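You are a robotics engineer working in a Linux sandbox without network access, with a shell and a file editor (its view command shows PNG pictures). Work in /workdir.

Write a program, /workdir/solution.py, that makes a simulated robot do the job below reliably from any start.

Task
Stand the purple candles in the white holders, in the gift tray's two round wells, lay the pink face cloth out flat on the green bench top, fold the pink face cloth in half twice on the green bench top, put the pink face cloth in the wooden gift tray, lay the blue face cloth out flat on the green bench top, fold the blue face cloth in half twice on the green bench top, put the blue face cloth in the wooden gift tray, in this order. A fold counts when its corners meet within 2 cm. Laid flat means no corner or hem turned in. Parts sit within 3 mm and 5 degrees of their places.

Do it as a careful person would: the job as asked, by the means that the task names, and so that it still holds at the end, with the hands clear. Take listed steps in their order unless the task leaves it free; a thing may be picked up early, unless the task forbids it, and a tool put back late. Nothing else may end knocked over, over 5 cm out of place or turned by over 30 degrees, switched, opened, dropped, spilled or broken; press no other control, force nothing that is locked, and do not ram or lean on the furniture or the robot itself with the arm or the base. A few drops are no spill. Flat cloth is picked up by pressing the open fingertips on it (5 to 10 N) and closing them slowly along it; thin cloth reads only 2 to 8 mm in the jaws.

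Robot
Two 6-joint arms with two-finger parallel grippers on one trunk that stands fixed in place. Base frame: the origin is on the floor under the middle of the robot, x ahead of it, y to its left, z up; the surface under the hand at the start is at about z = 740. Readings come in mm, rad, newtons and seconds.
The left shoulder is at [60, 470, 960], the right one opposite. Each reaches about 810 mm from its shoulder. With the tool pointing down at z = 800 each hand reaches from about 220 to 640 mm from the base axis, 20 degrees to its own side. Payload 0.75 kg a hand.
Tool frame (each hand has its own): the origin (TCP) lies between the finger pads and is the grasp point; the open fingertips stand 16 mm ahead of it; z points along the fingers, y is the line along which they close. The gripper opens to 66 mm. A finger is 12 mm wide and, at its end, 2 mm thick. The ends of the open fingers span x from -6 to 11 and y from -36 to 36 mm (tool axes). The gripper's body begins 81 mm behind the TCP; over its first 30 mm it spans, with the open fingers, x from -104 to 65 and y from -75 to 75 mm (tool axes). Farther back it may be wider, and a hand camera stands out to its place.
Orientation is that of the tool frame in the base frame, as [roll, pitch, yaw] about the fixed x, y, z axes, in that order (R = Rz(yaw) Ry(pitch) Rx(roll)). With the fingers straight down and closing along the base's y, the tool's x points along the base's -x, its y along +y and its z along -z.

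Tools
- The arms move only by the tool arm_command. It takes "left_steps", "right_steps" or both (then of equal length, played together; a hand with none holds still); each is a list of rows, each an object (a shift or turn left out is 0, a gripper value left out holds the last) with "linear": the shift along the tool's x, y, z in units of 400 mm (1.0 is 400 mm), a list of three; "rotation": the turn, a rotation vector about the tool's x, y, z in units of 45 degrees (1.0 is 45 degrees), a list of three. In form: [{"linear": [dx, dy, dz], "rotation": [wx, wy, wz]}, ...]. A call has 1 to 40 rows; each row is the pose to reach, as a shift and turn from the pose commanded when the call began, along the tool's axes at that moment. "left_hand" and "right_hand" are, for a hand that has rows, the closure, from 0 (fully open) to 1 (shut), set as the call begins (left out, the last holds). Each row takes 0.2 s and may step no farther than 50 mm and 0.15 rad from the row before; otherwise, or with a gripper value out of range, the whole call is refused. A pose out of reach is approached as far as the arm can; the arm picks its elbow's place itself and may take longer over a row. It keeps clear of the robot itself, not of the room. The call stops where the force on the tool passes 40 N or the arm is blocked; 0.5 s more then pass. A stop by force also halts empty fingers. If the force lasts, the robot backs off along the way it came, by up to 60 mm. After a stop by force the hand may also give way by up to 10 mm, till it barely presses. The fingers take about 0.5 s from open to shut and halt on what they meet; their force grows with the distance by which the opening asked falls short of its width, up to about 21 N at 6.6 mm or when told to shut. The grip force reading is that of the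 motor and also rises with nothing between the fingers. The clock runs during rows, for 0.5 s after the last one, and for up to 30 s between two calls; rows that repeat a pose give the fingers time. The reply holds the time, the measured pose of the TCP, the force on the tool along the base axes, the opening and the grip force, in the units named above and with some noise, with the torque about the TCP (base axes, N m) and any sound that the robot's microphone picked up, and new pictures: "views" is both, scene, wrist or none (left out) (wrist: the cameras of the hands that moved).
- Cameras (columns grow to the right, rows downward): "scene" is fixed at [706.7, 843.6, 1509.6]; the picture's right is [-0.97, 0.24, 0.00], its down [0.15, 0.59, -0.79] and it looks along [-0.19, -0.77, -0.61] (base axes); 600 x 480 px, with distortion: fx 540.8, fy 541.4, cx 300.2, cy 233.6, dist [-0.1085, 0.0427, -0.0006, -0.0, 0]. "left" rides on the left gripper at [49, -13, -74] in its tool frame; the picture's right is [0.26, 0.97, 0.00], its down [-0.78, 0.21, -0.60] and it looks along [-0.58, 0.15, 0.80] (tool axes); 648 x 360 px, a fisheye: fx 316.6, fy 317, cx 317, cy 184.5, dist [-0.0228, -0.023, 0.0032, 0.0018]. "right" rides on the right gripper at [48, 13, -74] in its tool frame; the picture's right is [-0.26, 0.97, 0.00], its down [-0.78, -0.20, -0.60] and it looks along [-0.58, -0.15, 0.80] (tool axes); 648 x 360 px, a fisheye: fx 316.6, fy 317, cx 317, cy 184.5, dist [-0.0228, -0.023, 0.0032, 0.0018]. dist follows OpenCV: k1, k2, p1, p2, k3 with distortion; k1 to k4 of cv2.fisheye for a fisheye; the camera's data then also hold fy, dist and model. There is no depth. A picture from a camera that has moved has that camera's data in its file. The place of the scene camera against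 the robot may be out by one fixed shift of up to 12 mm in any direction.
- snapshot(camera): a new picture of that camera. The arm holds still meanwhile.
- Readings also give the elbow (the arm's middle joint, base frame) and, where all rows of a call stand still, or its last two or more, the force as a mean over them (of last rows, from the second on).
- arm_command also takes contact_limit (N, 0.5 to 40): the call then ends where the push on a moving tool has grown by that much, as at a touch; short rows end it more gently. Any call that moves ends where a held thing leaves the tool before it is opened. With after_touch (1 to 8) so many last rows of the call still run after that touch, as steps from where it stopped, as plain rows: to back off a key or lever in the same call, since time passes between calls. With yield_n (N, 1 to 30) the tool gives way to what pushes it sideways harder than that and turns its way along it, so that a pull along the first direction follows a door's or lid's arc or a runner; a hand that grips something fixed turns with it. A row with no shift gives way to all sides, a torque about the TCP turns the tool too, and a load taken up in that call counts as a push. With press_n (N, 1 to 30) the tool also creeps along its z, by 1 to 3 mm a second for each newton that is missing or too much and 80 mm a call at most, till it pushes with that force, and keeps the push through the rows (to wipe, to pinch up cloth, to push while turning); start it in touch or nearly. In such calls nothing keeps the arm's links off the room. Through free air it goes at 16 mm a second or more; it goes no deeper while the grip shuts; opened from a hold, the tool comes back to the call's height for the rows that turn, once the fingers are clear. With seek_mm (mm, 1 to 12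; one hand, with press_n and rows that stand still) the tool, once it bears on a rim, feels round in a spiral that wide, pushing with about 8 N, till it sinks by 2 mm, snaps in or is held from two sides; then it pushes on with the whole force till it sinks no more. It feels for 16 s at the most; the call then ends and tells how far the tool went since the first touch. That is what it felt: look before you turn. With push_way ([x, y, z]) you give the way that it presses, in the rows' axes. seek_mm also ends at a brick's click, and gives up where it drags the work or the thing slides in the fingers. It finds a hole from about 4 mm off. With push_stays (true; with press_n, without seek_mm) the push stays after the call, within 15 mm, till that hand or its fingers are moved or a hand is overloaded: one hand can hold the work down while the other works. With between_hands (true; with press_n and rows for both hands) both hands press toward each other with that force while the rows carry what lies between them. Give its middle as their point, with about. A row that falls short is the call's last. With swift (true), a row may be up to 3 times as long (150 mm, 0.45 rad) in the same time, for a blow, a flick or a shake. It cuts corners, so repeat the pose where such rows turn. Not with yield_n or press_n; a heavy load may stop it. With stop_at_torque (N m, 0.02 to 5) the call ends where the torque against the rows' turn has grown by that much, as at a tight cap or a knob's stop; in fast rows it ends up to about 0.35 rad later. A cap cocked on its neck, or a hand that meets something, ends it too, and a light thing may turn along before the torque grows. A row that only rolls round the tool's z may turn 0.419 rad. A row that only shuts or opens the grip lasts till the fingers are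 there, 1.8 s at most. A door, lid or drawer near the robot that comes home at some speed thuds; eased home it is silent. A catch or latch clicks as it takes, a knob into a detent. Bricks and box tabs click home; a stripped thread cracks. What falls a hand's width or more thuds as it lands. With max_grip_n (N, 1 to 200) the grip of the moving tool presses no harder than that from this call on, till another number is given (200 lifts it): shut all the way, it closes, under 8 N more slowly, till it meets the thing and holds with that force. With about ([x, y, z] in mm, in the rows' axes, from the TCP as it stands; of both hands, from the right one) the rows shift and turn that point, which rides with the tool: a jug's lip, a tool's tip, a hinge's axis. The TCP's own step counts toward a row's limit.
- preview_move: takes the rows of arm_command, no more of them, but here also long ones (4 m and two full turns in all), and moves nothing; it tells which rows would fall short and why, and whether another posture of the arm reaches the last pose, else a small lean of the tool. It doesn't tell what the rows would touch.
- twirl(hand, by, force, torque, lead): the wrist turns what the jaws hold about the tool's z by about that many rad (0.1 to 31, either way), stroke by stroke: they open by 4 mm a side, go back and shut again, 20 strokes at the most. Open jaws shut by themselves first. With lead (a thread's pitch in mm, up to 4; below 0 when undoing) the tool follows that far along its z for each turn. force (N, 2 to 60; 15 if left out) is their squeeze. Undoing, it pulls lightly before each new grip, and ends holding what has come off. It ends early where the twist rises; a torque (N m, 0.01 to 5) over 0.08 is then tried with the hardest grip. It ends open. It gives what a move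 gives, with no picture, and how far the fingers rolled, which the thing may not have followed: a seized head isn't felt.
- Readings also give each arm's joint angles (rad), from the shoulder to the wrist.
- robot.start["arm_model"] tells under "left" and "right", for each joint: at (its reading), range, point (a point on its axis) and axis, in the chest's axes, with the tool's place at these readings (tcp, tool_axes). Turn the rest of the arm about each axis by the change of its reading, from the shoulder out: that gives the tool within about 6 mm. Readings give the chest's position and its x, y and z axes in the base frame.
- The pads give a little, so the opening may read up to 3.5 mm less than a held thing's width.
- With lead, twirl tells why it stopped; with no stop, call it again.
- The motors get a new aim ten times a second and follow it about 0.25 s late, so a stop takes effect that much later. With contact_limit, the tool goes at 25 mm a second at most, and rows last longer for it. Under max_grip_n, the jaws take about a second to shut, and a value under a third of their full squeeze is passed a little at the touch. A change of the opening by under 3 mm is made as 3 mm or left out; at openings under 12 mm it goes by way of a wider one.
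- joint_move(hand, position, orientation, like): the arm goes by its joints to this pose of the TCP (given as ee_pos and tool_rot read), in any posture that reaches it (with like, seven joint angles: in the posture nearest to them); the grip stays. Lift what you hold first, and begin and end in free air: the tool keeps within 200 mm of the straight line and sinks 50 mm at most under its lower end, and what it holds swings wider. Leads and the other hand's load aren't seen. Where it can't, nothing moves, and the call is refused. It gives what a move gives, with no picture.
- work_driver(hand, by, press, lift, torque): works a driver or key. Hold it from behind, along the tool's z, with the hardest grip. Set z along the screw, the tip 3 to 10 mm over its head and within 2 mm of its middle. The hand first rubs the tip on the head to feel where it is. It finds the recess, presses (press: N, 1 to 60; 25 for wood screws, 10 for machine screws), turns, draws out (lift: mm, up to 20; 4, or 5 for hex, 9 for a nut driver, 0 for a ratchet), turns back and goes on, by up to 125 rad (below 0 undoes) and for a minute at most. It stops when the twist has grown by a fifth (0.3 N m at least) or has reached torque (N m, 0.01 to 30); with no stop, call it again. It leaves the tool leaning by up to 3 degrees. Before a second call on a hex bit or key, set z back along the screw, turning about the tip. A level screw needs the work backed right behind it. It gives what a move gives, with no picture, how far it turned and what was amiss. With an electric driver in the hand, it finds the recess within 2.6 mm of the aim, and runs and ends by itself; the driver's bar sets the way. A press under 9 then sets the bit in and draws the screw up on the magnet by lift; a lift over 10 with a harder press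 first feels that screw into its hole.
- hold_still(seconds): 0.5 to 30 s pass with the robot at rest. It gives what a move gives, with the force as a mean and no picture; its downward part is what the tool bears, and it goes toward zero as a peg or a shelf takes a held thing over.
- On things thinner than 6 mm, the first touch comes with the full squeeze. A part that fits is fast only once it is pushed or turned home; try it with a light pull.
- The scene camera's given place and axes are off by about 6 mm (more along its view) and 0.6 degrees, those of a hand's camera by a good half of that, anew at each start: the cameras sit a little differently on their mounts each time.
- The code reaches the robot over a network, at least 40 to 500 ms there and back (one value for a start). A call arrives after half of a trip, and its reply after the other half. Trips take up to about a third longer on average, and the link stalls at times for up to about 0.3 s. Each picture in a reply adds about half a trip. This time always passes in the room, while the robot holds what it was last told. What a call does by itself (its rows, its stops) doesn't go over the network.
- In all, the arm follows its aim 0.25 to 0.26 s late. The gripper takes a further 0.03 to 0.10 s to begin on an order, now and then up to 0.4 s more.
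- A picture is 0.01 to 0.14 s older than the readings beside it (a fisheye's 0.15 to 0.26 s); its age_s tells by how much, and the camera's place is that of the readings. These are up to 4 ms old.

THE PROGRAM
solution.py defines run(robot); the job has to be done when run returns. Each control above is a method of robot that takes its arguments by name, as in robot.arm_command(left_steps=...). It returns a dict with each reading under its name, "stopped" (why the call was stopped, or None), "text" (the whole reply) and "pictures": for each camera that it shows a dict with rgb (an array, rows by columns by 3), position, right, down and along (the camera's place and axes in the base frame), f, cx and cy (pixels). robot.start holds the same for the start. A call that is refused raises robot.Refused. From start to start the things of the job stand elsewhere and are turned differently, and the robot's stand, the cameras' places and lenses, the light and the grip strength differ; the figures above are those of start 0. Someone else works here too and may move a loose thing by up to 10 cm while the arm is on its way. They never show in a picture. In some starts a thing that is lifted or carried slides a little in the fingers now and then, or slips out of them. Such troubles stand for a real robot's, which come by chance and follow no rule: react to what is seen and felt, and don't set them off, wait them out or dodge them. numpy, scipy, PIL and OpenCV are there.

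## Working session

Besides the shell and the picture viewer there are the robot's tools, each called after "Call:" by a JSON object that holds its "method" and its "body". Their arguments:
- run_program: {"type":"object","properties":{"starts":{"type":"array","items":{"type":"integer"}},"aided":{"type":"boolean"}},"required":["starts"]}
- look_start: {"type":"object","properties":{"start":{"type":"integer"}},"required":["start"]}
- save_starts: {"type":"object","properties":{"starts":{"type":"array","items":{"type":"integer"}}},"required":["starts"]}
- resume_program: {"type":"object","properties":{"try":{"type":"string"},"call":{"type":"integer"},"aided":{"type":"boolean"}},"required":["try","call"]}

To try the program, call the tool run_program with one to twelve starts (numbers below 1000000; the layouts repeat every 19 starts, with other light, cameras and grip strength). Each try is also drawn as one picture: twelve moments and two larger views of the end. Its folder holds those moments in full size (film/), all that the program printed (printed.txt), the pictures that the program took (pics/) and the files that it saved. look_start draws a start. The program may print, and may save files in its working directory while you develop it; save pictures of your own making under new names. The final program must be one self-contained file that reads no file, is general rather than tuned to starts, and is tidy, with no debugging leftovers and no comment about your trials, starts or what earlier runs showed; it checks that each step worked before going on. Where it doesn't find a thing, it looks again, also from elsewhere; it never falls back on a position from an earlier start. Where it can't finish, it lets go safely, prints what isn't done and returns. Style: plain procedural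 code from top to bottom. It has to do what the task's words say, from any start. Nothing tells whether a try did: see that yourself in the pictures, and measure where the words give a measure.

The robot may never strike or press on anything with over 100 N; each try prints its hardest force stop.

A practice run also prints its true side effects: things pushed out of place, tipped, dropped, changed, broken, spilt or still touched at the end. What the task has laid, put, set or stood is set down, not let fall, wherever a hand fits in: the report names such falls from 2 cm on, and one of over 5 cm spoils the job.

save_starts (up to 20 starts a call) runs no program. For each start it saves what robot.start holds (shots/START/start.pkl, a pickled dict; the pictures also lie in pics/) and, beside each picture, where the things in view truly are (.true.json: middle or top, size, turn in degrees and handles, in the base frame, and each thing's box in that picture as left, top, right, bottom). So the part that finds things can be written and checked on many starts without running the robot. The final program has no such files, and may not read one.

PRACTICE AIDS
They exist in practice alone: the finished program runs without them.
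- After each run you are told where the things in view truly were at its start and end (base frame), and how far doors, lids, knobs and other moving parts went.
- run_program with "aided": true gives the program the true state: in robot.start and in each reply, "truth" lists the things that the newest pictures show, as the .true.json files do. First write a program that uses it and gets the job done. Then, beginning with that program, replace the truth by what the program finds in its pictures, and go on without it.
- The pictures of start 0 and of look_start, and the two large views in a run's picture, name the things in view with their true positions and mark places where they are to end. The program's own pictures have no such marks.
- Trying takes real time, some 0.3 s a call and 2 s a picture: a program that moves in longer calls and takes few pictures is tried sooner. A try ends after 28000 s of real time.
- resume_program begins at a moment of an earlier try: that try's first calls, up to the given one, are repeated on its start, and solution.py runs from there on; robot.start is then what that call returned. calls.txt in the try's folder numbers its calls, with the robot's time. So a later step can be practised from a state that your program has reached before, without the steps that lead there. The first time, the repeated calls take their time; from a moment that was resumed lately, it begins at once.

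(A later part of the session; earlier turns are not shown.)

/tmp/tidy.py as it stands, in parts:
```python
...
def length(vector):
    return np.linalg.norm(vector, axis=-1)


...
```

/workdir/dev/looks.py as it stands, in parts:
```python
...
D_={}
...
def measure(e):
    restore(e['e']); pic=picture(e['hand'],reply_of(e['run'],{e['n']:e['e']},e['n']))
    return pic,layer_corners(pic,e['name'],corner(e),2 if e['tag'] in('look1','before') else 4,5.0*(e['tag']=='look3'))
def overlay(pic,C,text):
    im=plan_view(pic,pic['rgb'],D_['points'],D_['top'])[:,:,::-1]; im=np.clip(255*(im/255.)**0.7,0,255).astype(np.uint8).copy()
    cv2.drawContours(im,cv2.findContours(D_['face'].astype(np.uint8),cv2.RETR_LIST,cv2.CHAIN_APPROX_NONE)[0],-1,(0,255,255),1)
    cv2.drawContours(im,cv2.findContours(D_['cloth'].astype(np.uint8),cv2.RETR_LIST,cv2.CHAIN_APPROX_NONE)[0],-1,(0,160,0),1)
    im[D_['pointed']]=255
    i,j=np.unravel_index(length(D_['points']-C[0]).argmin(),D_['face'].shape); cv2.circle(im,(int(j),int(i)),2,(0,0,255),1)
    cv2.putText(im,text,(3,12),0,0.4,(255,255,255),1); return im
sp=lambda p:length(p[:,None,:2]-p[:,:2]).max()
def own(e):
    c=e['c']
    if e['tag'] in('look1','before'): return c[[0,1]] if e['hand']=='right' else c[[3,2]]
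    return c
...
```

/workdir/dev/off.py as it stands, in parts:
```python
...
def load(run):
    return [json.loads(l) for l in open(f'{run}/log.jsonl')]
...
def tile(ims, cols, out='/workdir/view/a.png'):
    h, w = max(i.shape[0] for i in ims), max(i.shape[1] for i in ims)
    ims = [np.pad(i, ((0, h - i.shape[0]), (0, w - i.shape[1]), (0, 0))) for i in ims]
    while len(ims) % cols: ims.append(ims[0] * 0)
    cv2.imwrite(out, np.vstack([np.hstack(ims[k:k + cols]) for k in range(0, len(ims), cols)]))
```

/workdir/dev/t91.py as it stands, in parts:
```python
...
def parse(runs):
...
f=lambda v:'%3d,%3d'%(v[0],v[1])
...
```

```bash
cd /workdir/dev; cat > t94.py <<'EOF'
from t91 import *
np.set_printoptions(precision=2,suppress=True,linewidth=170)
rows=[]
nums=lambda s:[float(a) for a in re.findall(r'-?\d+\.?\d*',s)]
for c in parse(['039','040']):
    T=c['T']
    if 'look1' not in T or 'taut' not in T: continue
    L=[x for n,x in c['lines']]
    A=T['look1']; P=T['pinched']; Q=T['taut']; C=T['arc']; Dn=T['down']
    left=(A[3]-A[0])[:2]; left/=np.linalg.norm(left); fw=np.array([left[1],-left[0]]); ax=np.array([fw,left])
    pin=[nums(x.split(' z ')[0]) for x in L if x.startswith('pinched')][:2]
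    g=nums([x for x in L if x.startswith('goals')][0]); G=np.array(g[:4]).reshape(2,2)
    ms=[nums(x) for x in L if x.startswith('MISS')][:2]
    if len(ms)<2: continue
    cl,cr=np.array(ms[0][2:4]),np.array(ms[1][2:4])
    Lm=ax@(A[2]-A[3])[:2]; Rm=ax@(A[1]-A[0])[:2]
    new='040' in c['run']
    i=[k for k,x in enumerate(L) if x.startswith('goals')][0]; sg=[nums(x) for x in L[:i] if x.startswith('quiet sight')][-2:]
    r=dict(s=c['s'],n=c['n'],new=float(new),blue=float(c['name']=='blue'),Lx=Lm[0],Ly=Lm[1],Rx=Rm[0],Ry=Rm[1],clx=cl[0],cly=cl[1],crx=cr[0],cry=cr[1],WL=c['W'][0],WR=c['W'][1],gL=g[4],gR=g[5],
      yaw=np.degrees(np.arctan2(fw[1],fw[0])),y=A[:,1].mean(),x=A[0,0],
      shear=(ax@((Q[1]+Q[2]-Q[0]-Q[3])[:2]/2))[1],shear0=(ax@((P[1]+P[2]-P[0]-P[3])[:2]/2))[1],
      tipshear=(ax@((np.array(pin[0][:2])+pin[1][:2])/2-G.mean(0)))[1],
      elx=(ax@(G[0]-C[3,:2]))[0],ely=(ax@(G[0]-C[3,:2]))[1],erx=(ax@(G[1]-C[0,:2]))[0],ery=(ax@(G[1]-C[0,:2]))[1],
      mlx=(ax@(A[3]-C[3])[:2])[0],mrx=(ax@(A[0]-C[0])[:2])[0],mly=(ax@(A[3]-C[3])[:2])[1],mry=(ax@(A[0]-C[0])[:2])[1],
      dlx=(ax@(Dn[2]-Dn[3])[:2])[0],dly=(ax@(Dn[2]-Dn[3])[:2])[1],drx=(ax@(Dn[1]-Dn[0])[:2])[0],dry=(ax@(Dn[1]-Dn[0])[:2])[1],dlz=Dn[2,2],drz=Dn[1,2],
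      slx=sg[0][2],sly=sg[0][3],srx=sg[1][2],sry=sg[1][3],
      mLx=ms[0][0],mLy=ms[0][1],mRx=ms[1][0],mRy=ms[1][1])
    r['rot']=(-r['Lx']-r['Ly']+r['Rx']-r['Ry'])/4; r['long']=(r['Lx']+r['Rx'])/2; r['wide']=(r['Ly']-r['Ry'])/2; r['sh']=(-r['Lx']+r['Ly']+r['Rx']+r['Ry'])/4
    rows.append(r)
D={k:np.array([r[k] for r in rows]) for k in rows[0]}
def reg(y,feats):
    X=np.c_[np.ones(len(y)),np.array([D[k]-D[k].mean() for k in feats]).T]
    b=np.linalg.lstsq(X,y,rcond=None)[0]; r=y-X@b; H=X@np.linalg.inv(X.T@X)@X.T; loo=r/(1-np.diag(H)); se=np.sqrt(np.diag(np.linalg.inv(X.T@X))*r.var()*len(y)/(len(y)-len(b)))
    w=np.concatenate([r[D['s']==s]-r[D['s']==s].mean() for s in set(D['s'])]); 
    print('  sd %.1f -> loo %.1f within %.1f'%(y.std(),loo.std(),np.sqrt((w**2).sum()/(len(w)-len(set(D['s']))-len(feats)))),' '.join('%s %.2f(%.1f)'%(k,x,x/e) for k,x,e in zip(['c']+feats,b,se) if abs(x/e)>1.5))
    return r
if __name__=='__main__':
    print(len(rows),{k:(round(float(v.mean()),1),round(float(v.std()),1)) for k,v in D.items() if k not in('s',)})
    for k in ('rot','long','wide','sh','Lx','Ly','Rx','Ry'):
        print(k)
        reg(D[k],['new','blue','clx','cly','crx','cry','WL','WR','gL','gR','yaw','y','x','tipshear','slx','sly','srx','sry'])
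        if len(k)>2: reg(D[k],['new','clx','cly','crx','cry','WL','WR','gL','gR','yaw','shear','elx','ely','erx','ery','mlx','mrx'])
EOF
python3 t94.py
```

```text
179 {'n': (489.3, 246.2), 'new': (0.5, 0.5), 'blue': (0.6, 0.5), 'Lx': (-1.8, 5.7), 'Ly': (-12.3, 7.8), 'Rx': (0.2, 8.0), 'Ry': (9.1, 6.8), 'clx': (-2.9, 4.8), 'cly': (-1.1, 3.8), 'crx': (0.8, 3.1), 'cry': (1.9, 4.8), 'WL': (3.7, 0.6), 'WR': (3.7, 0.6), 'gL': (24.5, 2.7), 'gR': (25.4, 2.8), 'yaw': (-0.6, 3.1), 'y': (-10.1, 41.8), 'x': (314.7, 11.3), 'shear': (0.4, 8.5), 'shear0': (-0.1, 9.9), 'tipshear': (2.0, 6.2), 'elx': (-2.5, 2.6), 'ely': (-2.4, 1.7), 'erx': (-0.5, 2.6), 'ery': (3.0, 4.0), 'mlx': (0.6, 4.2), 'mrx': (0.2, 4.0), 'mly': (0.0, 2.0), 'mry': (-0.1, 1.7), 'dlx': (25.7, 6.1), 'dly': (-28.2, 6.1), 'drx': (29.1, 5.2), 'dry': (22.9, 7.2), 'dlz': (18.7, 6.4), 'drz': (18.4, 6.1), 'slx': (-1.8, 3.9), 'sly': (-2.8, 5.1), 'srx': (-0.1, 3.9), 'sry': (-1.2, 4.5), 'mLx': (1.5, 6.0), 'mLy': (6.3, 23.0), 'mRx': (-0.4, 10.2), 'mRy': (-9.8, 25.9), 'rot': (1.3, 4.7), 'long': (-0.8, 4.9), 'wide': (-10.7, 4.8), 'sh': (-0.3, 2.2)}
rot
  sd 4.7 -> loo 3.7 within 3.6 c 1.34(5.1) cly -0.47(-4.7) cry -0.27(-2.6) WR -1.11(-2.2) gL -0.42(-2.9) gR 0.35(2.4) yaw 0.59(4.3) y 0.04(3.8) tipshear 0.17(3.3) slx 0.18(1.7) sly 0.30(4.2) srx -0.33(-2.9)
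  sd 4.7 -> loo 3.7 within 3.4 c 1.34(5.4) cly -0.35(-3.6) cry -0.21(-2.3) gL -0.38(-3.2) yaw 0.23(2.3) shear 0.26(4.1) elx -0.40(-3.1) ery -0.45(-5.4) mrx 0.27(3.0)
long
  sd 4.9 -> loo 4.3 within 4.0 c -0.80(-2.7) clx 0.23(2.0) cry -0.19(-1.6) WL -2.03(-3.3) WR -1.19(-2.1) slx -0.24(-1.9) srx -0.62(-4.8)
  sd 4.9 -> loo 4.7 within 4.5 c -0.80(-2.4) clx 0.18(1.6) cry -0.29(-2.4) WR -0.99(-1.6) gR -0.30(-1.9) mrx 0.24(2.0)
wide
  sd 4.8 -> loo 4.0 within 4.0 c -10.69(-37.7) cly 0.31(2.8) cry -0.37(-3.3) WR 0.89(1.7) yaw -0.27(-1.8) tipshear -0.14(-2.5) slx 0.30(2.6) srx 0.24(2.0)
  sd 4.8 -> loo 4.3 within 4.2 c -10.69(-35.9) new 1.30(1.7) cly 0.27(2.4) cry -0.23(-2.1) WR 0.85(1.5) gL 0.36(2.5) gR 0.31(2.2) ely 0.35(1.7)
sh
  sd 2.2 -> loo 2.2 within 2.1 c -0.30(-1.9) cly 0.12(2.0) cry 0.18(2.9) WR 0.60(2.1) gR -0.24(-2.8) sly -0.11(-2.6)
Lx
  sd 5.7 -> loo 5.3 within 5.0 c -1.84(-5.0) clx 0.25(1.8) cly 0.23(1.6) WL -1.70(-2.2) gL 0.52(2.5) yaw -0.41(-2.1) y -0.04(-2.7) tipshear -0.15(-2.0) slx -0.37(-2.4) sly -0.20(-2.0) srx -0.37(-2.4)
Ly
  sd 7.8 -> loo 6.4 within 6.3 c -12.33(-27.5) blue 1.77(1.6) cly 0.90(5.1) WR 2.60(3.0) gL 0.70(2.8) gR -0.57(-2.2) yaw -0.89(-3.7) y -0.04(-2.4) tipshear -0.33(-3.6) sly -0.51(-4.1) srx 0.66(3.4)
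Rx
  sd 8.0 -> loo 7.2 within 6.8 cly -0.48(-2.5) WL -2.37(-2.3) WR -1.70(-1.8) yaw 0.73(2.8) y 0.04(2.0) tipshear 0.17(1.7) srx -0.86(-4.0)
Ry
  sd 6.8 -> loo 4.9 within 4.6 c 9.06(26.5) new -1.73(-2.0) cly 0.29(2.2) cry 0.81(6.0) gL 0.38(2.0) gR -0.62(-3.2) yaw -0.34(-1.9) y -0.04(-2.8) slx -0.54(-3.8) sly -0.32(-3.4)
```

```bash
cd /workdir/dev; cat > t95.py <<'EOF'
from t94 import *
import itertools
# observables
obs=[]
for c in parse(['039','040']):
    T=c['T']; L=[x for n,x in c['lines']]
    if 'look1' not in T or 'taut' not in T or len([x for x in L if x.startswith('MISS')])<2: continue
    pin=np.array([nums(x.split(' z ')[0])[:2] for x in L if x.startswith('pinched')][:2])
    G=np.array(nums([x for x in L if x.startswith('goals')][0])[:4]).reshape(2,2)
    hem=(G[0]-G[1]); w=np.linalg.norm(hem); hem/=w; far=pin[0]-pin[1]
    i=[k for k,x in enumerate(L) if x.startswith('goals')][0]; sg=np.array([nums(x) for x in L[:i] if x.startswith('quiet sight')][-6:])
    H=sg[2:4,:2]+sg[2:4,2:4]; pre=sg[4:,:2]; ax=pre[0]-pre[1]
    obs.append(dict(ts=(pin.mean(0)-G.mean(0))@hem,hs=(H.mean(0)-G.mean(0))@hem,hyaw=np.degrees(np.arctan2(-hem[0],hem[1])),w=w,fw=np.linalg.norm(H[0]-H[1]),
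       fyaw=np.degrees(np.arctan2(-(H[0]-H[1])[0],(H[0]-H[1])[1])),syaw=np.degrees(np.arctan2((H.mean(0)-G.mean(0))[1],(H.mean(0)-G.mean(0))[0]))))
for k in obs[0]: D[k]=np.array([o[k] for o in obs])
D['sy']=(D['sly']+D['sry'])/2; D['sw']=D['sly']-D['sry']; D['sx']=(D['slx']+D['srx'])/2; D['sr']=D['srx']-D['slx']; D['gd']=D['gL']-D['gR']; D['g']=(D['gL']+D['gR'])/2
D['cy']=(D['cly']+D['cry'])/2; D['cw']=(D['cly']-D['cry'])/2; D['cx']=(D['clx']+D['crx'])/2; D['cr']=(D['crx']-D['clx'])/2; D['W']=(D['WL']+D['WR'])/2; D['Wd']=D['WL']-D['WR']
def loo(y,feats):
    X=np.c_[np.ones(len(y)),np.array([D[k]-D[k].mean() for k in feats]).T]; r=np.zeros(len(y))
    for s in set(D['s']):
        m=D['s']==s; r[m]=y[m]-X[m]@np.linalg.lstsq(X[~m],y[~m],rcond=None)[0]
    return r.std()
if __name__=='__main__':
  print({k:(round(float(D[k].mean()),1),round(float(D[k].std()),1)) for k in ['ts','hs','hyaw','w','fw','fyaw','syaw','sy','sw','sx','sr','gd','g','cy','cw','cx','cr']})
  F=['ts','hs','hyaw','w','fw','fyaw','syaw','sy','sw','sx','sr','gd','g','W','Wd','y','x','blue','slx','srx','sly','sry']
  for k,base in (('rot',['new','cy','cr']),('long',['new','cx']),('wide',['new','cw'])):
    f=list(base); print(k,'%.2f'%loo(D[k],f))
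    for _ in range(4):
        sc=sorted((loo(D[k],f+[x]),x) for x in F if x not in f); print('   ',[(round(a,2),b) for a,b in sc[:4]]); f.append(sc[0][1])
    reg(D[k],f)
EOF
python3 t95.py | sed 's/np.float64//g'
```

```text
{'ts': (0.0, 4.6), 'hs': (-0.6, 4.3), 'hyaw': (-0.0, 2.9), 'w': (251.3, 4.0), 'fw': (252.9, 4.1), 'fyaw': (-0.4, 2.6), 'syaw': (-0.2, 2.8), 'sy': (-2.0, 4.2), 'sw': (-1.6, 4.8), 'sx': (-1.0, 3.0), 'sr': (1.7, 5.0), 'gd': (-0.9, 3.7), 'g': (25.0, 2.1), 'cy': (0.4, 2.2), 'cw': (-1.5, 3.7), 'cx': (-1.0, 2.6), 'cr': (1.8, 3.1)}
rot 4.88
    [((4.1), 'y'), ((4.36), 'sly'), ((4.56), 'sy'), ((4.58), 'w')]
    [((3.84), 'fyaw'), ((3.87), 'syaw'), ((3.91), 'hyaw'), ((3.91), 'w')]
    [((3.69), 'sly'), ((3.7), 'w'), ((3.7), 'sw'), ((3.81), 'sy')]
    [((3.65), 'gd'), ((3.65), 'w'), ((3.67), 'W'), ((3.68), 'syaw')]
  sd 4.7 -> loo 3.7 within 3.7 c 1.34(5.0) new 1.03(1.7) cy -0.85(-6.7) cr 0.23(2.0) y 0.04(4.9) fyaw 0.52(5.0) sly 0.21(3.5) gd -0.15(-2.0)
long 4.77
    [((4.23), 'sx'), ((4.36), 'srx'), ((4.56), 'slx'), ((4.71), 'W')]
    [((4.17), 'W'), ((4.19), 'fw'), ((4.2), 'x'), ((4.22), 'w')]
    [((4.12), 'x'), ((4.13), 'g'), ((4.14), 'fyaw'), ((4.15), 'fw')]
    [((4.08), 'slx'), ((4.08), 'srx'), ((4.08), 'sr'), ((4.09), 'g')]
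  sd 4.9 -> loo 4.0 within 3.9 c -0.80(-2.7) cx 0.55(4.5) sx -1.05(-6.6) W -2.52(-3.4) x 0.08(2.9) slx 0.32(2.5)
wide 4.40
    [((4.05), 'g'), ((4.09), 'sx'), ((4.18), 'slx'), ((4.27), 'srx')]
    [((3.96), 'sx'), ((3.98), 'slx'), ((3.99), 'blue'), ((4.0), 'fw')]
    [((3.93), 'blue'), ((3.93), 'W'), ((3.96), 'fw'), ((3.96), 'syaw')]
    [((3.91), 'fw'), ((3.92), 'W'), ((3.93), 'syaw'), ((3.94), 'hyaw')]
  sd 4.8 -> loo 3.9 within 4.0 c -10.69(-37.4) cw 0.67(7.7) g 0.49(3.0) sx 0.37(3.1) blue 1.13(1.8)
```

```bash
cd /workdir/dev; cat > t96.py <<'EOF'
from t93 import *
from scipy.optimize import minimize
rng=np.random.default_rng(0); N=len(rows); K=60
rep=lambda v:np.repeat(v,K)
aim=np.c_[rep(D['tx']-D['tx'].mean()),rep(D['ty']-D['ty'].mean())]
new=np.array([int(s)>=300 for s in D['s']])
for v in (0,1):
    for m in (new,~new): aim[rep(m),v]=rep(D[('tx','ty')[v]][m].mean()-D[('tx','ty')[v]][new].mean())[0]
nl=np.c_[rep(D['nlx']),rep(D['nly'])]-aim; fl=np.c_[rep(D['flx']),rep(D['fly'])]-aim; fr=np.c_[rep(D['Rx']),rep(D['Ry'])]
F={k:rep(D[k]-D[k].mean())+rng.normal(size=N*K)*s for k,s in dict(skew=2,Lx=2,Ly=2,Rx=3,Ry=3,Wd=0).items()}
push=np.array([5.5,6.5])+rng.normal(size=(N*K,2))*2.5; jit=rng.normal(size=(N*K,3,2))*2.0; e=rng.normal(size=(N*K,2))*2
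def rates(d,soft=False):
    P=np.stack([0*fr,fr,fl+d,nl+d],1); s=lambda P:np.linalg.norm(P[:,:,None]-P[:,None],axis=3).max((1,2))
    g=s(np.concatenate([P,np.tile([[[7,4.5]]],(len(P),1,1))],1))+2+e[:,0]; Q=P.copy(); Q[:,0]+=push; Q[:,1:]+=jit; t=s(Q)+1.5+e[:,1]
    if soft: return (1/(1+np.exp((g-20)/2))/(1+np.exp((t-20)/2))).mean()
    return (g<20).mean().round(2),((g<20)&(t<20)).mean().round(2)
print('now',rates(np.zeros(2)))
def fit(fx,fy):
    mk=lambda p:np.c_[p[0]+sum(a*F[k] for a,k in zip(p[2:],fx))+0*e[:,0],p[1]+sum(a*F[k] for a,k in zip(p[2+len(fx):],fy))+0*e[:,0]]
    r=minimize(lambda p:-rates(mk(p),True),np.zeros(2+len(fx)+len(fy)),method='BFGS',options=dict(maxiter=40)); print(fx,fy,r.x,rates(mk(r.x)))
fit([],[]); fit(['skew'],['skew']); fit(['skew','Lx'],['skew','Ly']); fit(['skew','Lx'],['skew','Ly','Wd']); fit(['skew','Lx','Rx'],['skew','Ly','Ry','Wd']); fit(['skew','Lx','Rx'],['skew','Ly','Ry','Wd','Lx','Rx'])
print({k:round(float(D[k].mean()),1) for k in F},{k:round(float(D[k][new].mean()),1) for k in F})
EOF
python3 t96.py | sed 's/np.float64//g'
```

```text
now ((0.48), (0.38))
[] [] [-3.99  5.97] ((0.58), (0.47))
['skew'] ['skew'] [-3.56  5.69 -0.19  0.24] ((0.6), (0.49))
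['skew', 'Lx'] ['skew', 'Ly'] [-4.21  5.67 -0.16 -0.53  0.21  0.25] ((0.62), (0.51))
['skew', 'Lx'] ['skew', 'Ly', 'Wd'] [-4.14  5.67 -0.15 -0.52  0.19  0.23  0.74] ((0.63), (0.51))
['skew', 'Lx', 'Rx'] ['skew', 'Ly', 'Ry', 'Wd'] [-4.53  5.72 -0.14 -0.52  0.2   0.2   0.19  0.11  0.16] ((0.62), (0.51))
['skew', 'Lx', 'Rx'] ['skew', 'Ly', 'Ry', 'Wd', 'Lx', 'Rx'] [-4.42  5.8  -0.17 -0.45  0.21  0.18  0.18  0.01  0.2  -0.02 -0.32] ((0.62), (0.51))
{'skew': -19.4, 'Lx': -0.0, 'Ly': -9.6, 'Rx': 2.0, 'Ry': 4.3, 'Wd': 6.1} {'skew': -18.0, 'Lx': -0.8, 'Ly': -9.4, 'Rx': 2.0, 'Ry': 3.8, 'Wd': 6.1}
```

```bash
cd /workdir/dev; cat looks.py | head -50; cat t87.py; grep -h "SHAPE 2\|in tray" ../runs/0{39,40}_start*/dbg.txt | cut -d']' -f2- | cut -c1-60 | sort | awk 'NR%2==0' | paste - - | cut -c1-130
```

```text
"""collect all look_down_on pictures of a run with the truth"""
from t3 import *
import pickle, re
from vs import rd
def nums(s): return np.array([float(v) for v in re.findall(r'-?\d+\.?\d*(?:e-?\d+)?',s)])
def collect(prefix):
    E=[]
    for run in sorted(glob.glob('/workdir/runs/%s_start*'%prefix)):
        L=load(run); D=[re.match(r'\[(\d+) (\d+)s\] (.*)',l) for l in open(run+'/dbg.txt')]; D=[(int(m[1]),m[3]) for m in D if m]
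        for k,(n,x) in enumerate(D):
            if x.startswith('TRUTH folds 0'): c0=rd(x)
            if x.startswith('VARIANTS'):
                o=np.argsort(c0[:,0]); near,far=o[:2],o[2:]; nr,nl=near[np.argsort(c0[near,1])]; fr,fl=far[np.argsort(c0[far,1])]; idx=[nr,fr,fl,nl]; fid=n
            if x.startswith('TRUTH') and x.split()[1] in ('look1','before','look2','look3'):
                tag,name=x.split()[1:3]
                for nn,y in D[max(0,k-4):k]:
                    if nn==n and y.startswith('quiet sight') and y.split()[2] in HANDS:
                        hand=y.split()[2]; v=nums(y)
                        E.append(dict(run=run,n=n,tag=tag,name=name,hand=hand,e=L[n],place=v[:2],c=rd(x)[idx],fid=fid))
    return E
def corner(e):
    pose=rig[e['hand']]['pose']; yaw=pose[3]+0.9*SIDE[e['hand']]; f=heading(yaw); s=-SIDE[e['hand']]*turned(f,np.pi/2)
    return {'place':e['place'].copy(),'sides':[(s,f),(f,s)],'inset':20.0}
D_={}
NS['dump']=lambda n,**k: D_.update(k)
def measure(e):
    restore(e['e']); pic=picture(e['hand'],reply_of(e['run'],{e['n']:e['e']},e['n']))
    return pic,layer_corners(pic,e['name'],corner(e),2 if e['tag'] in('look1','before') else 4,5.0*(e['tag']=='look3'))
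def overlay(pic,C,text):
    im=plan_view(pic,pic['rgb'],D_['points'],D_['top'])[:,:,::-1]; im=np.clip(255*(im/255.)**0.7,0,255).astype(np.uint8).copy()
    cv2.drawContours(im,cv2.findContours(D_['face'].astype(np.uint8),cv2.RETR_LIST,cv2.CHAIN_APPROX_NONE)[0],-1,(0,255,255),1)
    cv2.drawContours(im,cv2.findContours(D_['cloth'].astype(np.uint8),cv2.RETR_LIST,cv2.CHAIN_APPROX_NONE)[0],-1,(0,160,0),1)
    im[D_['pointed']]=255
    i,j=np.unravel_index(length(D_['points']-C[0]).argmin(),D_['face'].shape); cv2.circle(im,(int(j),int(i)),2,(0,0,255),1)
    cv2.putText(im,text,(3,12),0,0.4,(255,255,255),1); return im
sp=lambda p:length(p[:,None,:2]-p[:,:2]).max()
def own(e):
    c=e['c']
    if e['tag'] in('look1','before'): return c[[0,1]] if e['hand']=='right' else c[[3,2]]
    return c
if __name__=='__main__':
    E=collect(sys.argv[1]); pickle.dump(E,open('/tmp/looks%s.pkl'%sys.argv[1],'wb')); print(len(E))
from looks import *
E=pickle.load(open('/tmp/looks%s.pkl'%sys.argv[1],'rb')); ims=[]; X=[]
prev={}
for k,e in enumerate(E):
    if e['tag']=='before': prev[e['run']]=measure(e)[1]
    if e['tag'] not in sys.argv[2].split(','): continue
    pic,C=measure(e); c=own(e); t=sp(c); m=sp(np.vstack([C,prev[e['run']]])) if e['tag']=='look2' else sp(C)
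    X.append((m,t))
    if t>float(sys.argv[3]) and m<float(sys.argv[4]):
        im=cv2.resize(overlay(pic,C,''),None,fx=2,fy=2)
        for q,col in zip(c,[(255,0,0),(255,255,0),(0,255,0),(0,0,255)]):
            p=q[:2]-c[3,:2]+C[0]; i,j=np.unravel_index(length(D_['points']-p).argmin(),D_['face'].shape); cv2.drawMarker(im,(2*int(j),2*int(i)),col,0,12,2)
        cv2.putText(im,'%d %s %s %d/%d'%(k,e['run'][-3:],e['tag'][-1],m,t),(3,14),0,0.5,(255,255,255),1); ims.append(im)
X=np.array(X); d=X[:,0]-X[:,1]; print(len(X),len(ims),np.percentile(d,[5,25,50,75,95]),'true>20',(X[:,1]>20).mean())
print(X[np.argsort(X[:,0])].round().astype(int).T)
tile(ims[:24],6)
 SHAPE 2 [131.5 144.1] misfit 9 area 0.28 [358.7  99.2] True	 SHAPE 2 [132.3 151.2] misfit 14 area 0.29 [345.1 113.3] Tru
 SHAPE 2 [132.5 138.1] misfit 10 area 0.27 [356.6  96.4] Tru	 SHAPE 2 [133.1 147.2] misfit 9 area 0.29 [336.5 105.4] True
 SHAPE 2 [133.5 135.2] misfit 9 area 0.27 [358.4 101.3] True	 SHAPE 2 [133.6 141.8] misfit 10 area 0.28 [348.9  96.8] Tru
 SHAPE 2 [133.8 139.8] misfit 8 area 0.28 [342.8 111.1] True	 SHAPE 2 [133.9 136.2] misfit 10 area 0.27 [340.3  99.4] Tru
 SHAPE 2 [134.4 147.7] misfit 13 area 0.29 [353.8  81.4] Tru	 SHAPE 2 [134.6 143.7] misfit 11 area 0.28 [355.5  76.9] Tru
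 SHAPE 2 [134.8 144. ] misfit 10 area 0.28 [351.5 108.1] Tru	 SHAPE 2 [135.  134.6] misfit 6 area 0.27 [377.6 103.4] True
 SHAPE 2 [135.4 149.7] misfit 18 area 0.29 [376.8 112.5] Tru	 SHAPE 2 [135.7 130.8] misfit 6 area 0.26 [369.8 105.7] True
 SHAPE 2 [136.  139.9] misfit 11 area 0.28 [348.9 103.4] Tru	 SHAPE 2 [136.8 140.4] misfit 12 area 0.28 [341.5 102.1] Tru
 SHAPE 2 [137.6 137.1] misfit 12 area 0.28 [361.1  96.7] Tru	 SHAPE 2 [138.3 139.4] misfit 14 area 0.28 [351.2 115.4] Tru
 SHAPE 2 [138.3 147.6] misfit 13 area 0.29 [383.7 111.8] Tru	 SHAPE 2 [139.1 144.5] misfit 16 area 0.29 [348.3  95.3] Tru
 SHAPE 2 [139.5 139.9] misfit 12 area 0.29 [341.2  96.4] Tru	 SHAPE 2 [139.8 141.9] misfit 13 area 0.29 [346.7 108.1] Tru
 SHAPE 2 [140.4 147.8] misfit 13 area 0.30 [346.5  82.6] Tru	 SHAPE 2 [141.6 137.7] misfit 11 area 0.29 [338.8  98.1] Tru
 SHAPE 2 [144.  138.7] misfit 16 area 0.29 [350.  118.2] Tru	 SHAPE 2 [159.2 140.9] misfit 21 area 0.31 [357.4  83. ] Tru
 in tray [123.2 127.4] misfit 17 beyond -19 [-0.   5.8]	 in tray [124.2 130.3] misfit 16 beyond -23 [-1.1  1.3]
 in tray [124.3 130.8] misfit 6 beyond -17 [ 1.1 -4. ]	 in tray [124.6 133.9] misfit 8 beyond -13 [-5.  -6.1]
 in tray [125.2 133.4] misfit 13 beyond -16 [-1. -2.]	 in tray [125.5 135. ] misfit 9 beyond -13 [-7.   6.6]
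 in tray [126.  132.7] misfit 8 beyond -19 [0.4 4. ]	 in tray [126.3 131.2] misfit 11 beyond -15 [-1.5  9.7]
 in tray [126.8 142.4] misfit 15 beyond -7 [ 2.5 10.7]	 in tray [127.1 136.2] misfit 11 beyond -17 [-0.5  3.7]
 in tray [127.8 134. ] misfit 7 beyond -21 [-2.1  1.6]	 in tray [127.9 129.6] misfit 11 beyond -17 [ 4.9 -5. ]
 in tray [128.3 131.1] misfit 8 beyond -16 [ 5.1 -9.1]	 in tray [128.5 132.2] misfit 9 beyond -16 [ 0.5 -6.9]
 in tray [129.4 141.3] misfit 11 beyond -9 [0.7 8.8]	 in tray [130.2 132.9] misfit 9 beyond -13 [-1.5  9.1]
 in tray [130.4 134.9] misfit 8 beyond -16 [2.8 5.4]	 in tray [130.9 129.1] misfit 12 beyond -22 [ 3.7 -1.9]
 in tray [131.1 132.4] misfit 10 beyond -17 [-6.  -7.4]	 in tray [132.3 131.3] misfit 10 beyond -16 [6.4 7.6]
 in tray [133.2 145.7] misfit 13 beyond 6 [ 1.3 19.8]	 in tray [134.6 132.7] misfit 9 beyond -17 [ 3.5 -4.1]
 in tray [135.7 134.3] misfit 15 beyond -15 [-1.1  9.2]	 in tray [138.6 142.4] misfit 14 beyond -11 [2.  7.5]
 in tray [154.3 127.3] misfit 38 beyond -16 [-3.9 -8.8]	
```

```bash
cd /workdir/dev; time python3 looks.py 040; cat > t97.py <<'EOF'
from looks import *
E=pickle.load(open('/tmp/looks040.pkl','rb')); ims=[]; X={}
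prev={}
for k,e in enumerate(E):
    pic,C=measure(e); c=own(e); t=sp(c); m=sp(C)
    if e['tag']=='before': prev[e['run']]=C
    if e['tag']=='look2': m=sp(np.vstack([C,prev[e['run']]]))
    X.setdefault(e['tag']+e['hand'][0],[]).append((m,t))
    if (t-m>5 and t>14) or (m-t>7 and m>19):
        im=cv2.resize(overlay(pic,C,''),None,fx=2,fy=2); top=c[-1,:2]
        for q,col in zip(c,[(255,0,0),(255,255,0),(0,255,0),(0,0,255)]):
            p=q[:2]-top+C[0]; i,j=np.unravel_index(length(D_['points']-p).argmin(),D_['face'].shape); cv2.drawMarker(im,(2*int(j),2*int(i)),col,0,12,2)
        cv2.putText(im,'%d %s %s%s %d/%d'%(k,e['run'][-3:],e['tag'][-1],e['hand'][0],m,t),(3,14),0,0.5,(255,255,255),1); ims.append(im)
for k,v in X.items(): v=np.array(v); print(k,len(v),np.percentile(v[:,0]-v[:,1],[5,25,50,75,95]))
print(len(ims)); tile(ims[:24],6)
EOF
time python3 t97.py
```

```text
301
look1l 83 [-2.63  0.03  1.69  4.13  5.52]
look1r 83 [-0.31  1.08  2.04  3.16  4.64]
beforer 54 [-0.91  0.65  2.12  3.16  6.25]
look2r 54 [-2.66  0.42  2.2   3.29  7.45]
look3r 27 [-2.14  0.4   1.12  1.89  2.44]
12
real	0m2.366s
user	0m2.366s
sys	0m0.142s

real	0m56.358s
user	0m56.115s
sys	0m0.520s
```

View /workdir/view/a.png

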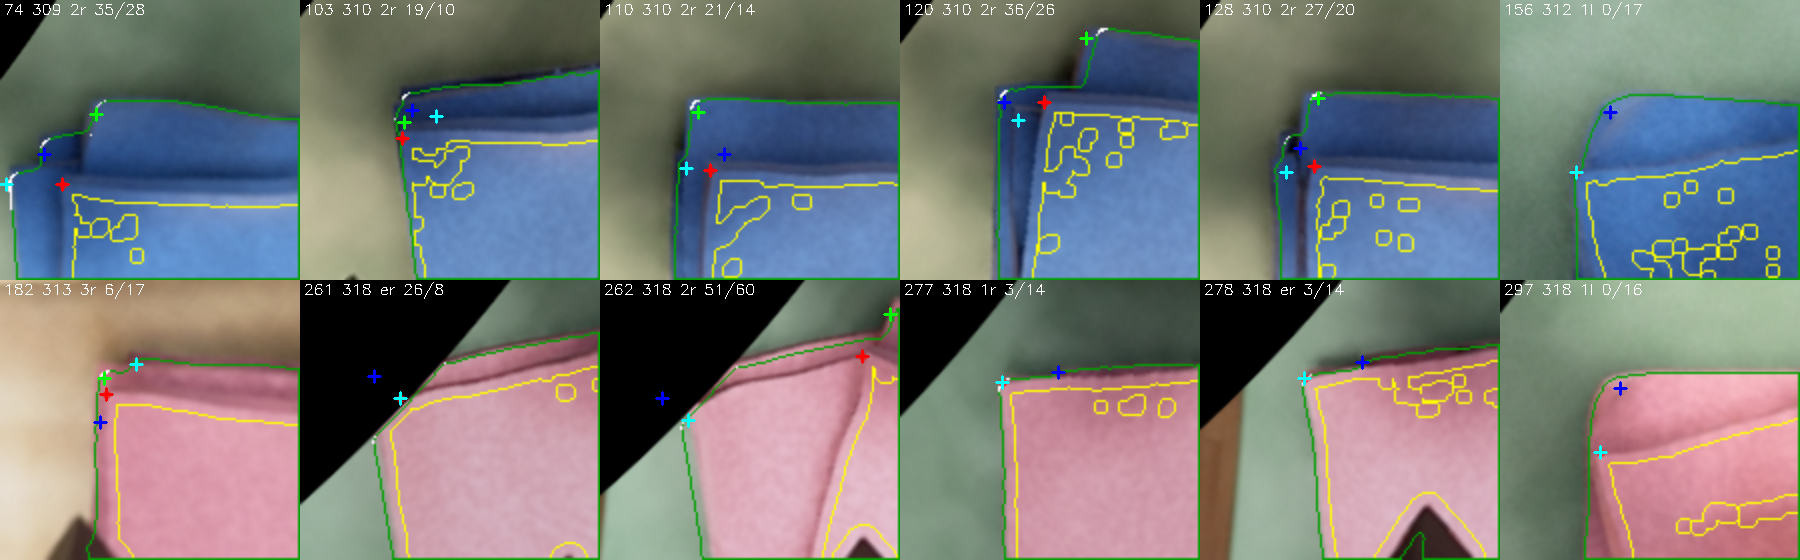

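```bash
cd /workdir/dev; cat > t98.py <<'EOF'
from t95 import *
for k in ('ery','ely','erx','elx'): print(k); reg(D[k],['y','x','blue','hyaw','sry','sly','srx','slx','w'])
for s in sorted(set(D['s'])):
    m=D['s']==s; print(s,m.sum(),'y %4.0f'%D['y'][m].mean(),' '.join('%s %5.1f(%.1f)'%(k,D[k][m].mean(),D[k][m].std()) for k in ('ery','ely','erx','elx','w')),'rot0 %.1f'%(D['rot']+0.85*D['cy'])[m].mean(), 'wide0 %.1f'%(D['wide']-0.7*D['cw'])[m].mean(), 'long0 %.1f'%(D['long']-0.6*D['cx'])[m].mean())
EOF
python3 t98.py; head -c 1500 ../runs/040_start317/calls.txt; ls ../runs/040_start317/pics | head -5
```

```text
ery
  sd 4.0 -> loo 2.1 within 1.6 c 2.98(20.5) y -0.01(-3.1) blue 0.94(3.0) sry 0.07(1.5) sly -0.08(-1.8) slx -0.19(-3.9) w -0.68(-12.7)
ely
  sd 1.7 -> loo 1.7 within 1.1 c -2.40(-20.2) y -0.01(-2.3) blue 0.59(2.3) sry 0.11(2.8) slx -0.11(-2.9) w 0.15(3.5)
erx
  sd 2.6 -> loo 2.2 within 1.6 c -0.53(-3.3) y -0.01(-2.2) blue -0.81(-2.3) sry 0.34(6.7) sly -0.38(-8.0) w 0.43(7.2)
elx
  sd 2.6 -> loo 2.3 within 1.6 c -2.53(-15.5) y -0.03(-5.8) blue 1.26(3.5) sly -0.10(-2.1) srx -0.13(-2.5) w 0.13(2.2)
200 8 y   15 ery  -2.2(1.0) ely  -4.7(2.8) erx  -0.2(2.0) elx  -5.1(1.8) w 254.1(3.0) rot0 2.6 wide0 -7.3 long0 -1.6
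201 9 y  -45 ery   6.4(5.4) ely   1.0(1.2) erx  -1.3(1.2) elx  -1.0(1.0) w 251.4(5.5) rot0 1.2 wide0 -13.5 long0 3.1
202 16 y  -38 ery   4.2(0.9) ely  -3.4(0.6) erx  -4.4(1.7) elx  -3.4(0.6) w 249.6(1.1) rot0 1.2 wide0 -10.4 long0 -2.1
203 6 y  -28 ery   2.8(0.9) ely  -2.2(0.6) erx   0.5(0.9) elx  -2.7(1.2) w 253.0(1.0) rot0 -0.5 wide0 -11.7 long0 1.6
204 18 y  -37 ery   9.5(4.6) ely  -2.0(0.9) erx   1.7(1.0) elx  -0.4(1.5) w 245.3(5.2) rot0 -1.8 wide0 -9.3 long0 0.7
205 9 y  -25 ery   5.0(0.9) ely  -1.9(1.0) erx   0.3(0.6) elx  -3.4(2.0) w 249.1(2.1) rot0 0.2 wide0 -10.6 long0 0.3
206 2 y   72 ery   4.7(0.1) ely  -1.7(0.2) erx  -4.4(0.1) elx  -4.2(2.1) w 250.3(1.6) rot0 2.4 wide0 -11.6 long0 -1.4
207 2 y  -33 ery   1.9(0.6) ely  -3.0(1.2) erx   1.4(1.0) elx  -1.1(0.4) w 253.5(1.4) rot0 0.3 wide0 -10.5 long0 3.0
208 10 y   -4 ery  -0.5(0.7) ely  -1.4(1.4) erx   3.4(1.2) elx  -2.5(1.3) w 255.5(1.6) rot0 2.5 wide0 -7.5 long0 -2.7
210 11 y  -42 ery   0.1(0.6) ely  -4.2(1.3) erx  -2.0(0.6) elx  -1.0(1.8) w 252.3(3.0) rot0 0.1 wide0 -10.1 long0 1.3
211 5 y   74 ery   2.4(1.4) ely  -4.6(1.0) erx  -1.3(0.9) elx  -1.8(2.1) w 250.0(2.3) rot0 3.4 wide0 -10.8 long0 -2.1
307 6 y  -43 ery   2.8(1.0) ely  -3.0(0.5) erx  -2.7(1.1) elx  -0.2(1.2) w 251.4(1.0) rot0 0.8 wide0 -10.8 long0 -0.3
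308 7 y   76 ery  -0.1(0.5) ely  -3.2(0.6) erx  -3.0(1.6) elx  -1.9(1.7) w 254.1(0.7) rot0 5.1 wide0 -8.6 long0 1.0
309 11 y  -20 ery   3.3(3.2) ely  -2.9(1.1) erx  -0.3(1.9) elx   0.8(1.0) w 250.9(3.8) rot0 0.7 wide0 -10.7 long0 -0.6
310 13 y  -33 ery   5.0(1.8) ely  -1.4(1.1) erx  -1.2(1.7) elx  -1.6(1.1) w 250.7(2.6) rot0 -0.7 wide0 -7.7 long0 -1.1
311 4 y    1 ery   1.3(0.3) ely  -2.5(0.3) erx  -2.3(0.4) elx  -3.9(1.1) w 252.1(1.1) rot0 3.2 wide0 -13.0 long0 -0.1
312 7 y   70 ery   5.4(0.8) ely  -2.1(0.5) erx  -3.4(0.8) elx  -7.6(2.1) w 248.3(1.8) rot0 6.7 wide0 -11.8 long0 0.8
313 7 y   66 ery  -0.6(0.7) ely  -2.8(0.7) erx   0.7(0.5) elx  -8.0(0.6) w 252.7(1.3) rot0 6.7 wide0 -8.6 long0 3.5
314 7 y   42 ery   0.7(0.4) ely  -2.1(1.0) erx   2.8(0.8) elx  -3.2(1.7) w 254.2(1.7) rot0 6.2 wide0 -6.9 long0 -2.0
315 3 y  -40 ery   5.6(1.0) ely   0.3(0.4) erx  -0.9(0.8) elx  -4.8(1.3) w 251.5(1.4) rot0 6.6 wide0 -10.3 long0 0.2
316 6 y  -37 ery   2.7(0.8) ely  -1.4(1.0) erx  -1.1(2.1) elx  -1.0(0.7) w 252.7(1.8) rot0 -1.2 wide0 -7.8 long0 -4.1
317 2 y  -13 ery  -0.4(0.4) ely  -3.9(1.4) erx  -2.0(0.7) elx  -3.5(0.9) w 253.6(2.2) rot0 0.1 wide0 -8.4 long0 -3.9
318 10 y  -30 ery  -1.9(1.2) ely  -2.4(0.9) erx   3.0(1.3) elx  -3.8(1.4) w 256.0(1.2) rot0 3.2 wide0 -7.7 long0 0.9
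1 1.1 s hold_still
2 4.3 s arm_command
3 5.8 s arm_command
4 10.1 s arm_command
5 13.7 s arm_command
6 17.2 s arm_command
7 19.5 s arm_command
8 23.4 s arm_command
9 26.9 s arm_command
10 28.3 s arm_command
11 29.5 s arm_command
12 30.8 s arm_command
13 32.2 s arm_command
14 33.3 s arm_command
15 34.5 s arm_command
16 36.8 s arm_command
17 38.1 s arm_command
18 40.1 s arm_command
19 41.8 s arm_command
20 43.3 s arm_command
21 44.5 s arm_command
22 46.2 s arm_command
23 47.7 s arm_command
24 51.5 s arm_command
25 55.2 s arm_command
26 56.5 s arm_command
27 57.8 s arm_command
28 59.0 s arm_command
29 60.5 s arm_command
30 61.6 s arm_command
31 62.9 s arm_command
32 65.2 s arm_command
33 66.7 s arm_command
34 68.5 s arm_command
35 70.3 s arm_command
36 71.8 s arm_command
37 73.0 s arm_command
38 74.8 s arm_command
39 76.2 s arm_command
40 79.9 s arm_command
41 84.2 s arm_command
42 85.4 s arm_command
43 86.7 s arm_command
44 88.0 s arm_command
45 89.5 s arm_command
46 90.6 s arm_command
47 92.3 s arm_command
48 94.1 s arm_command
49 95.6 s arm_command
50 97.6 s arm_command
51 98.8 s arm_command
52 100.3 s arm_command
53 103.3 s arm_command
54 107.5 s arm_command
55 108.7 s arm_command
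56 110.0 s arm_command
57 111.3 s arm_command
58 112.4 s arm_command
59 113.9 s arm_command
60 114.9 s arm_command
61 116.4 s arm_command
62 119.3 s arm_command
63 120.8 s arm_command
64 122.8 s arm_command
65 124.6 s arm_command
66 126.0 s arm_command
67 127.7 s arm_command
68 129.4 s arm_command
000_left.json
000_left.png
000_right.json
000_right.png
000_scene.json
```

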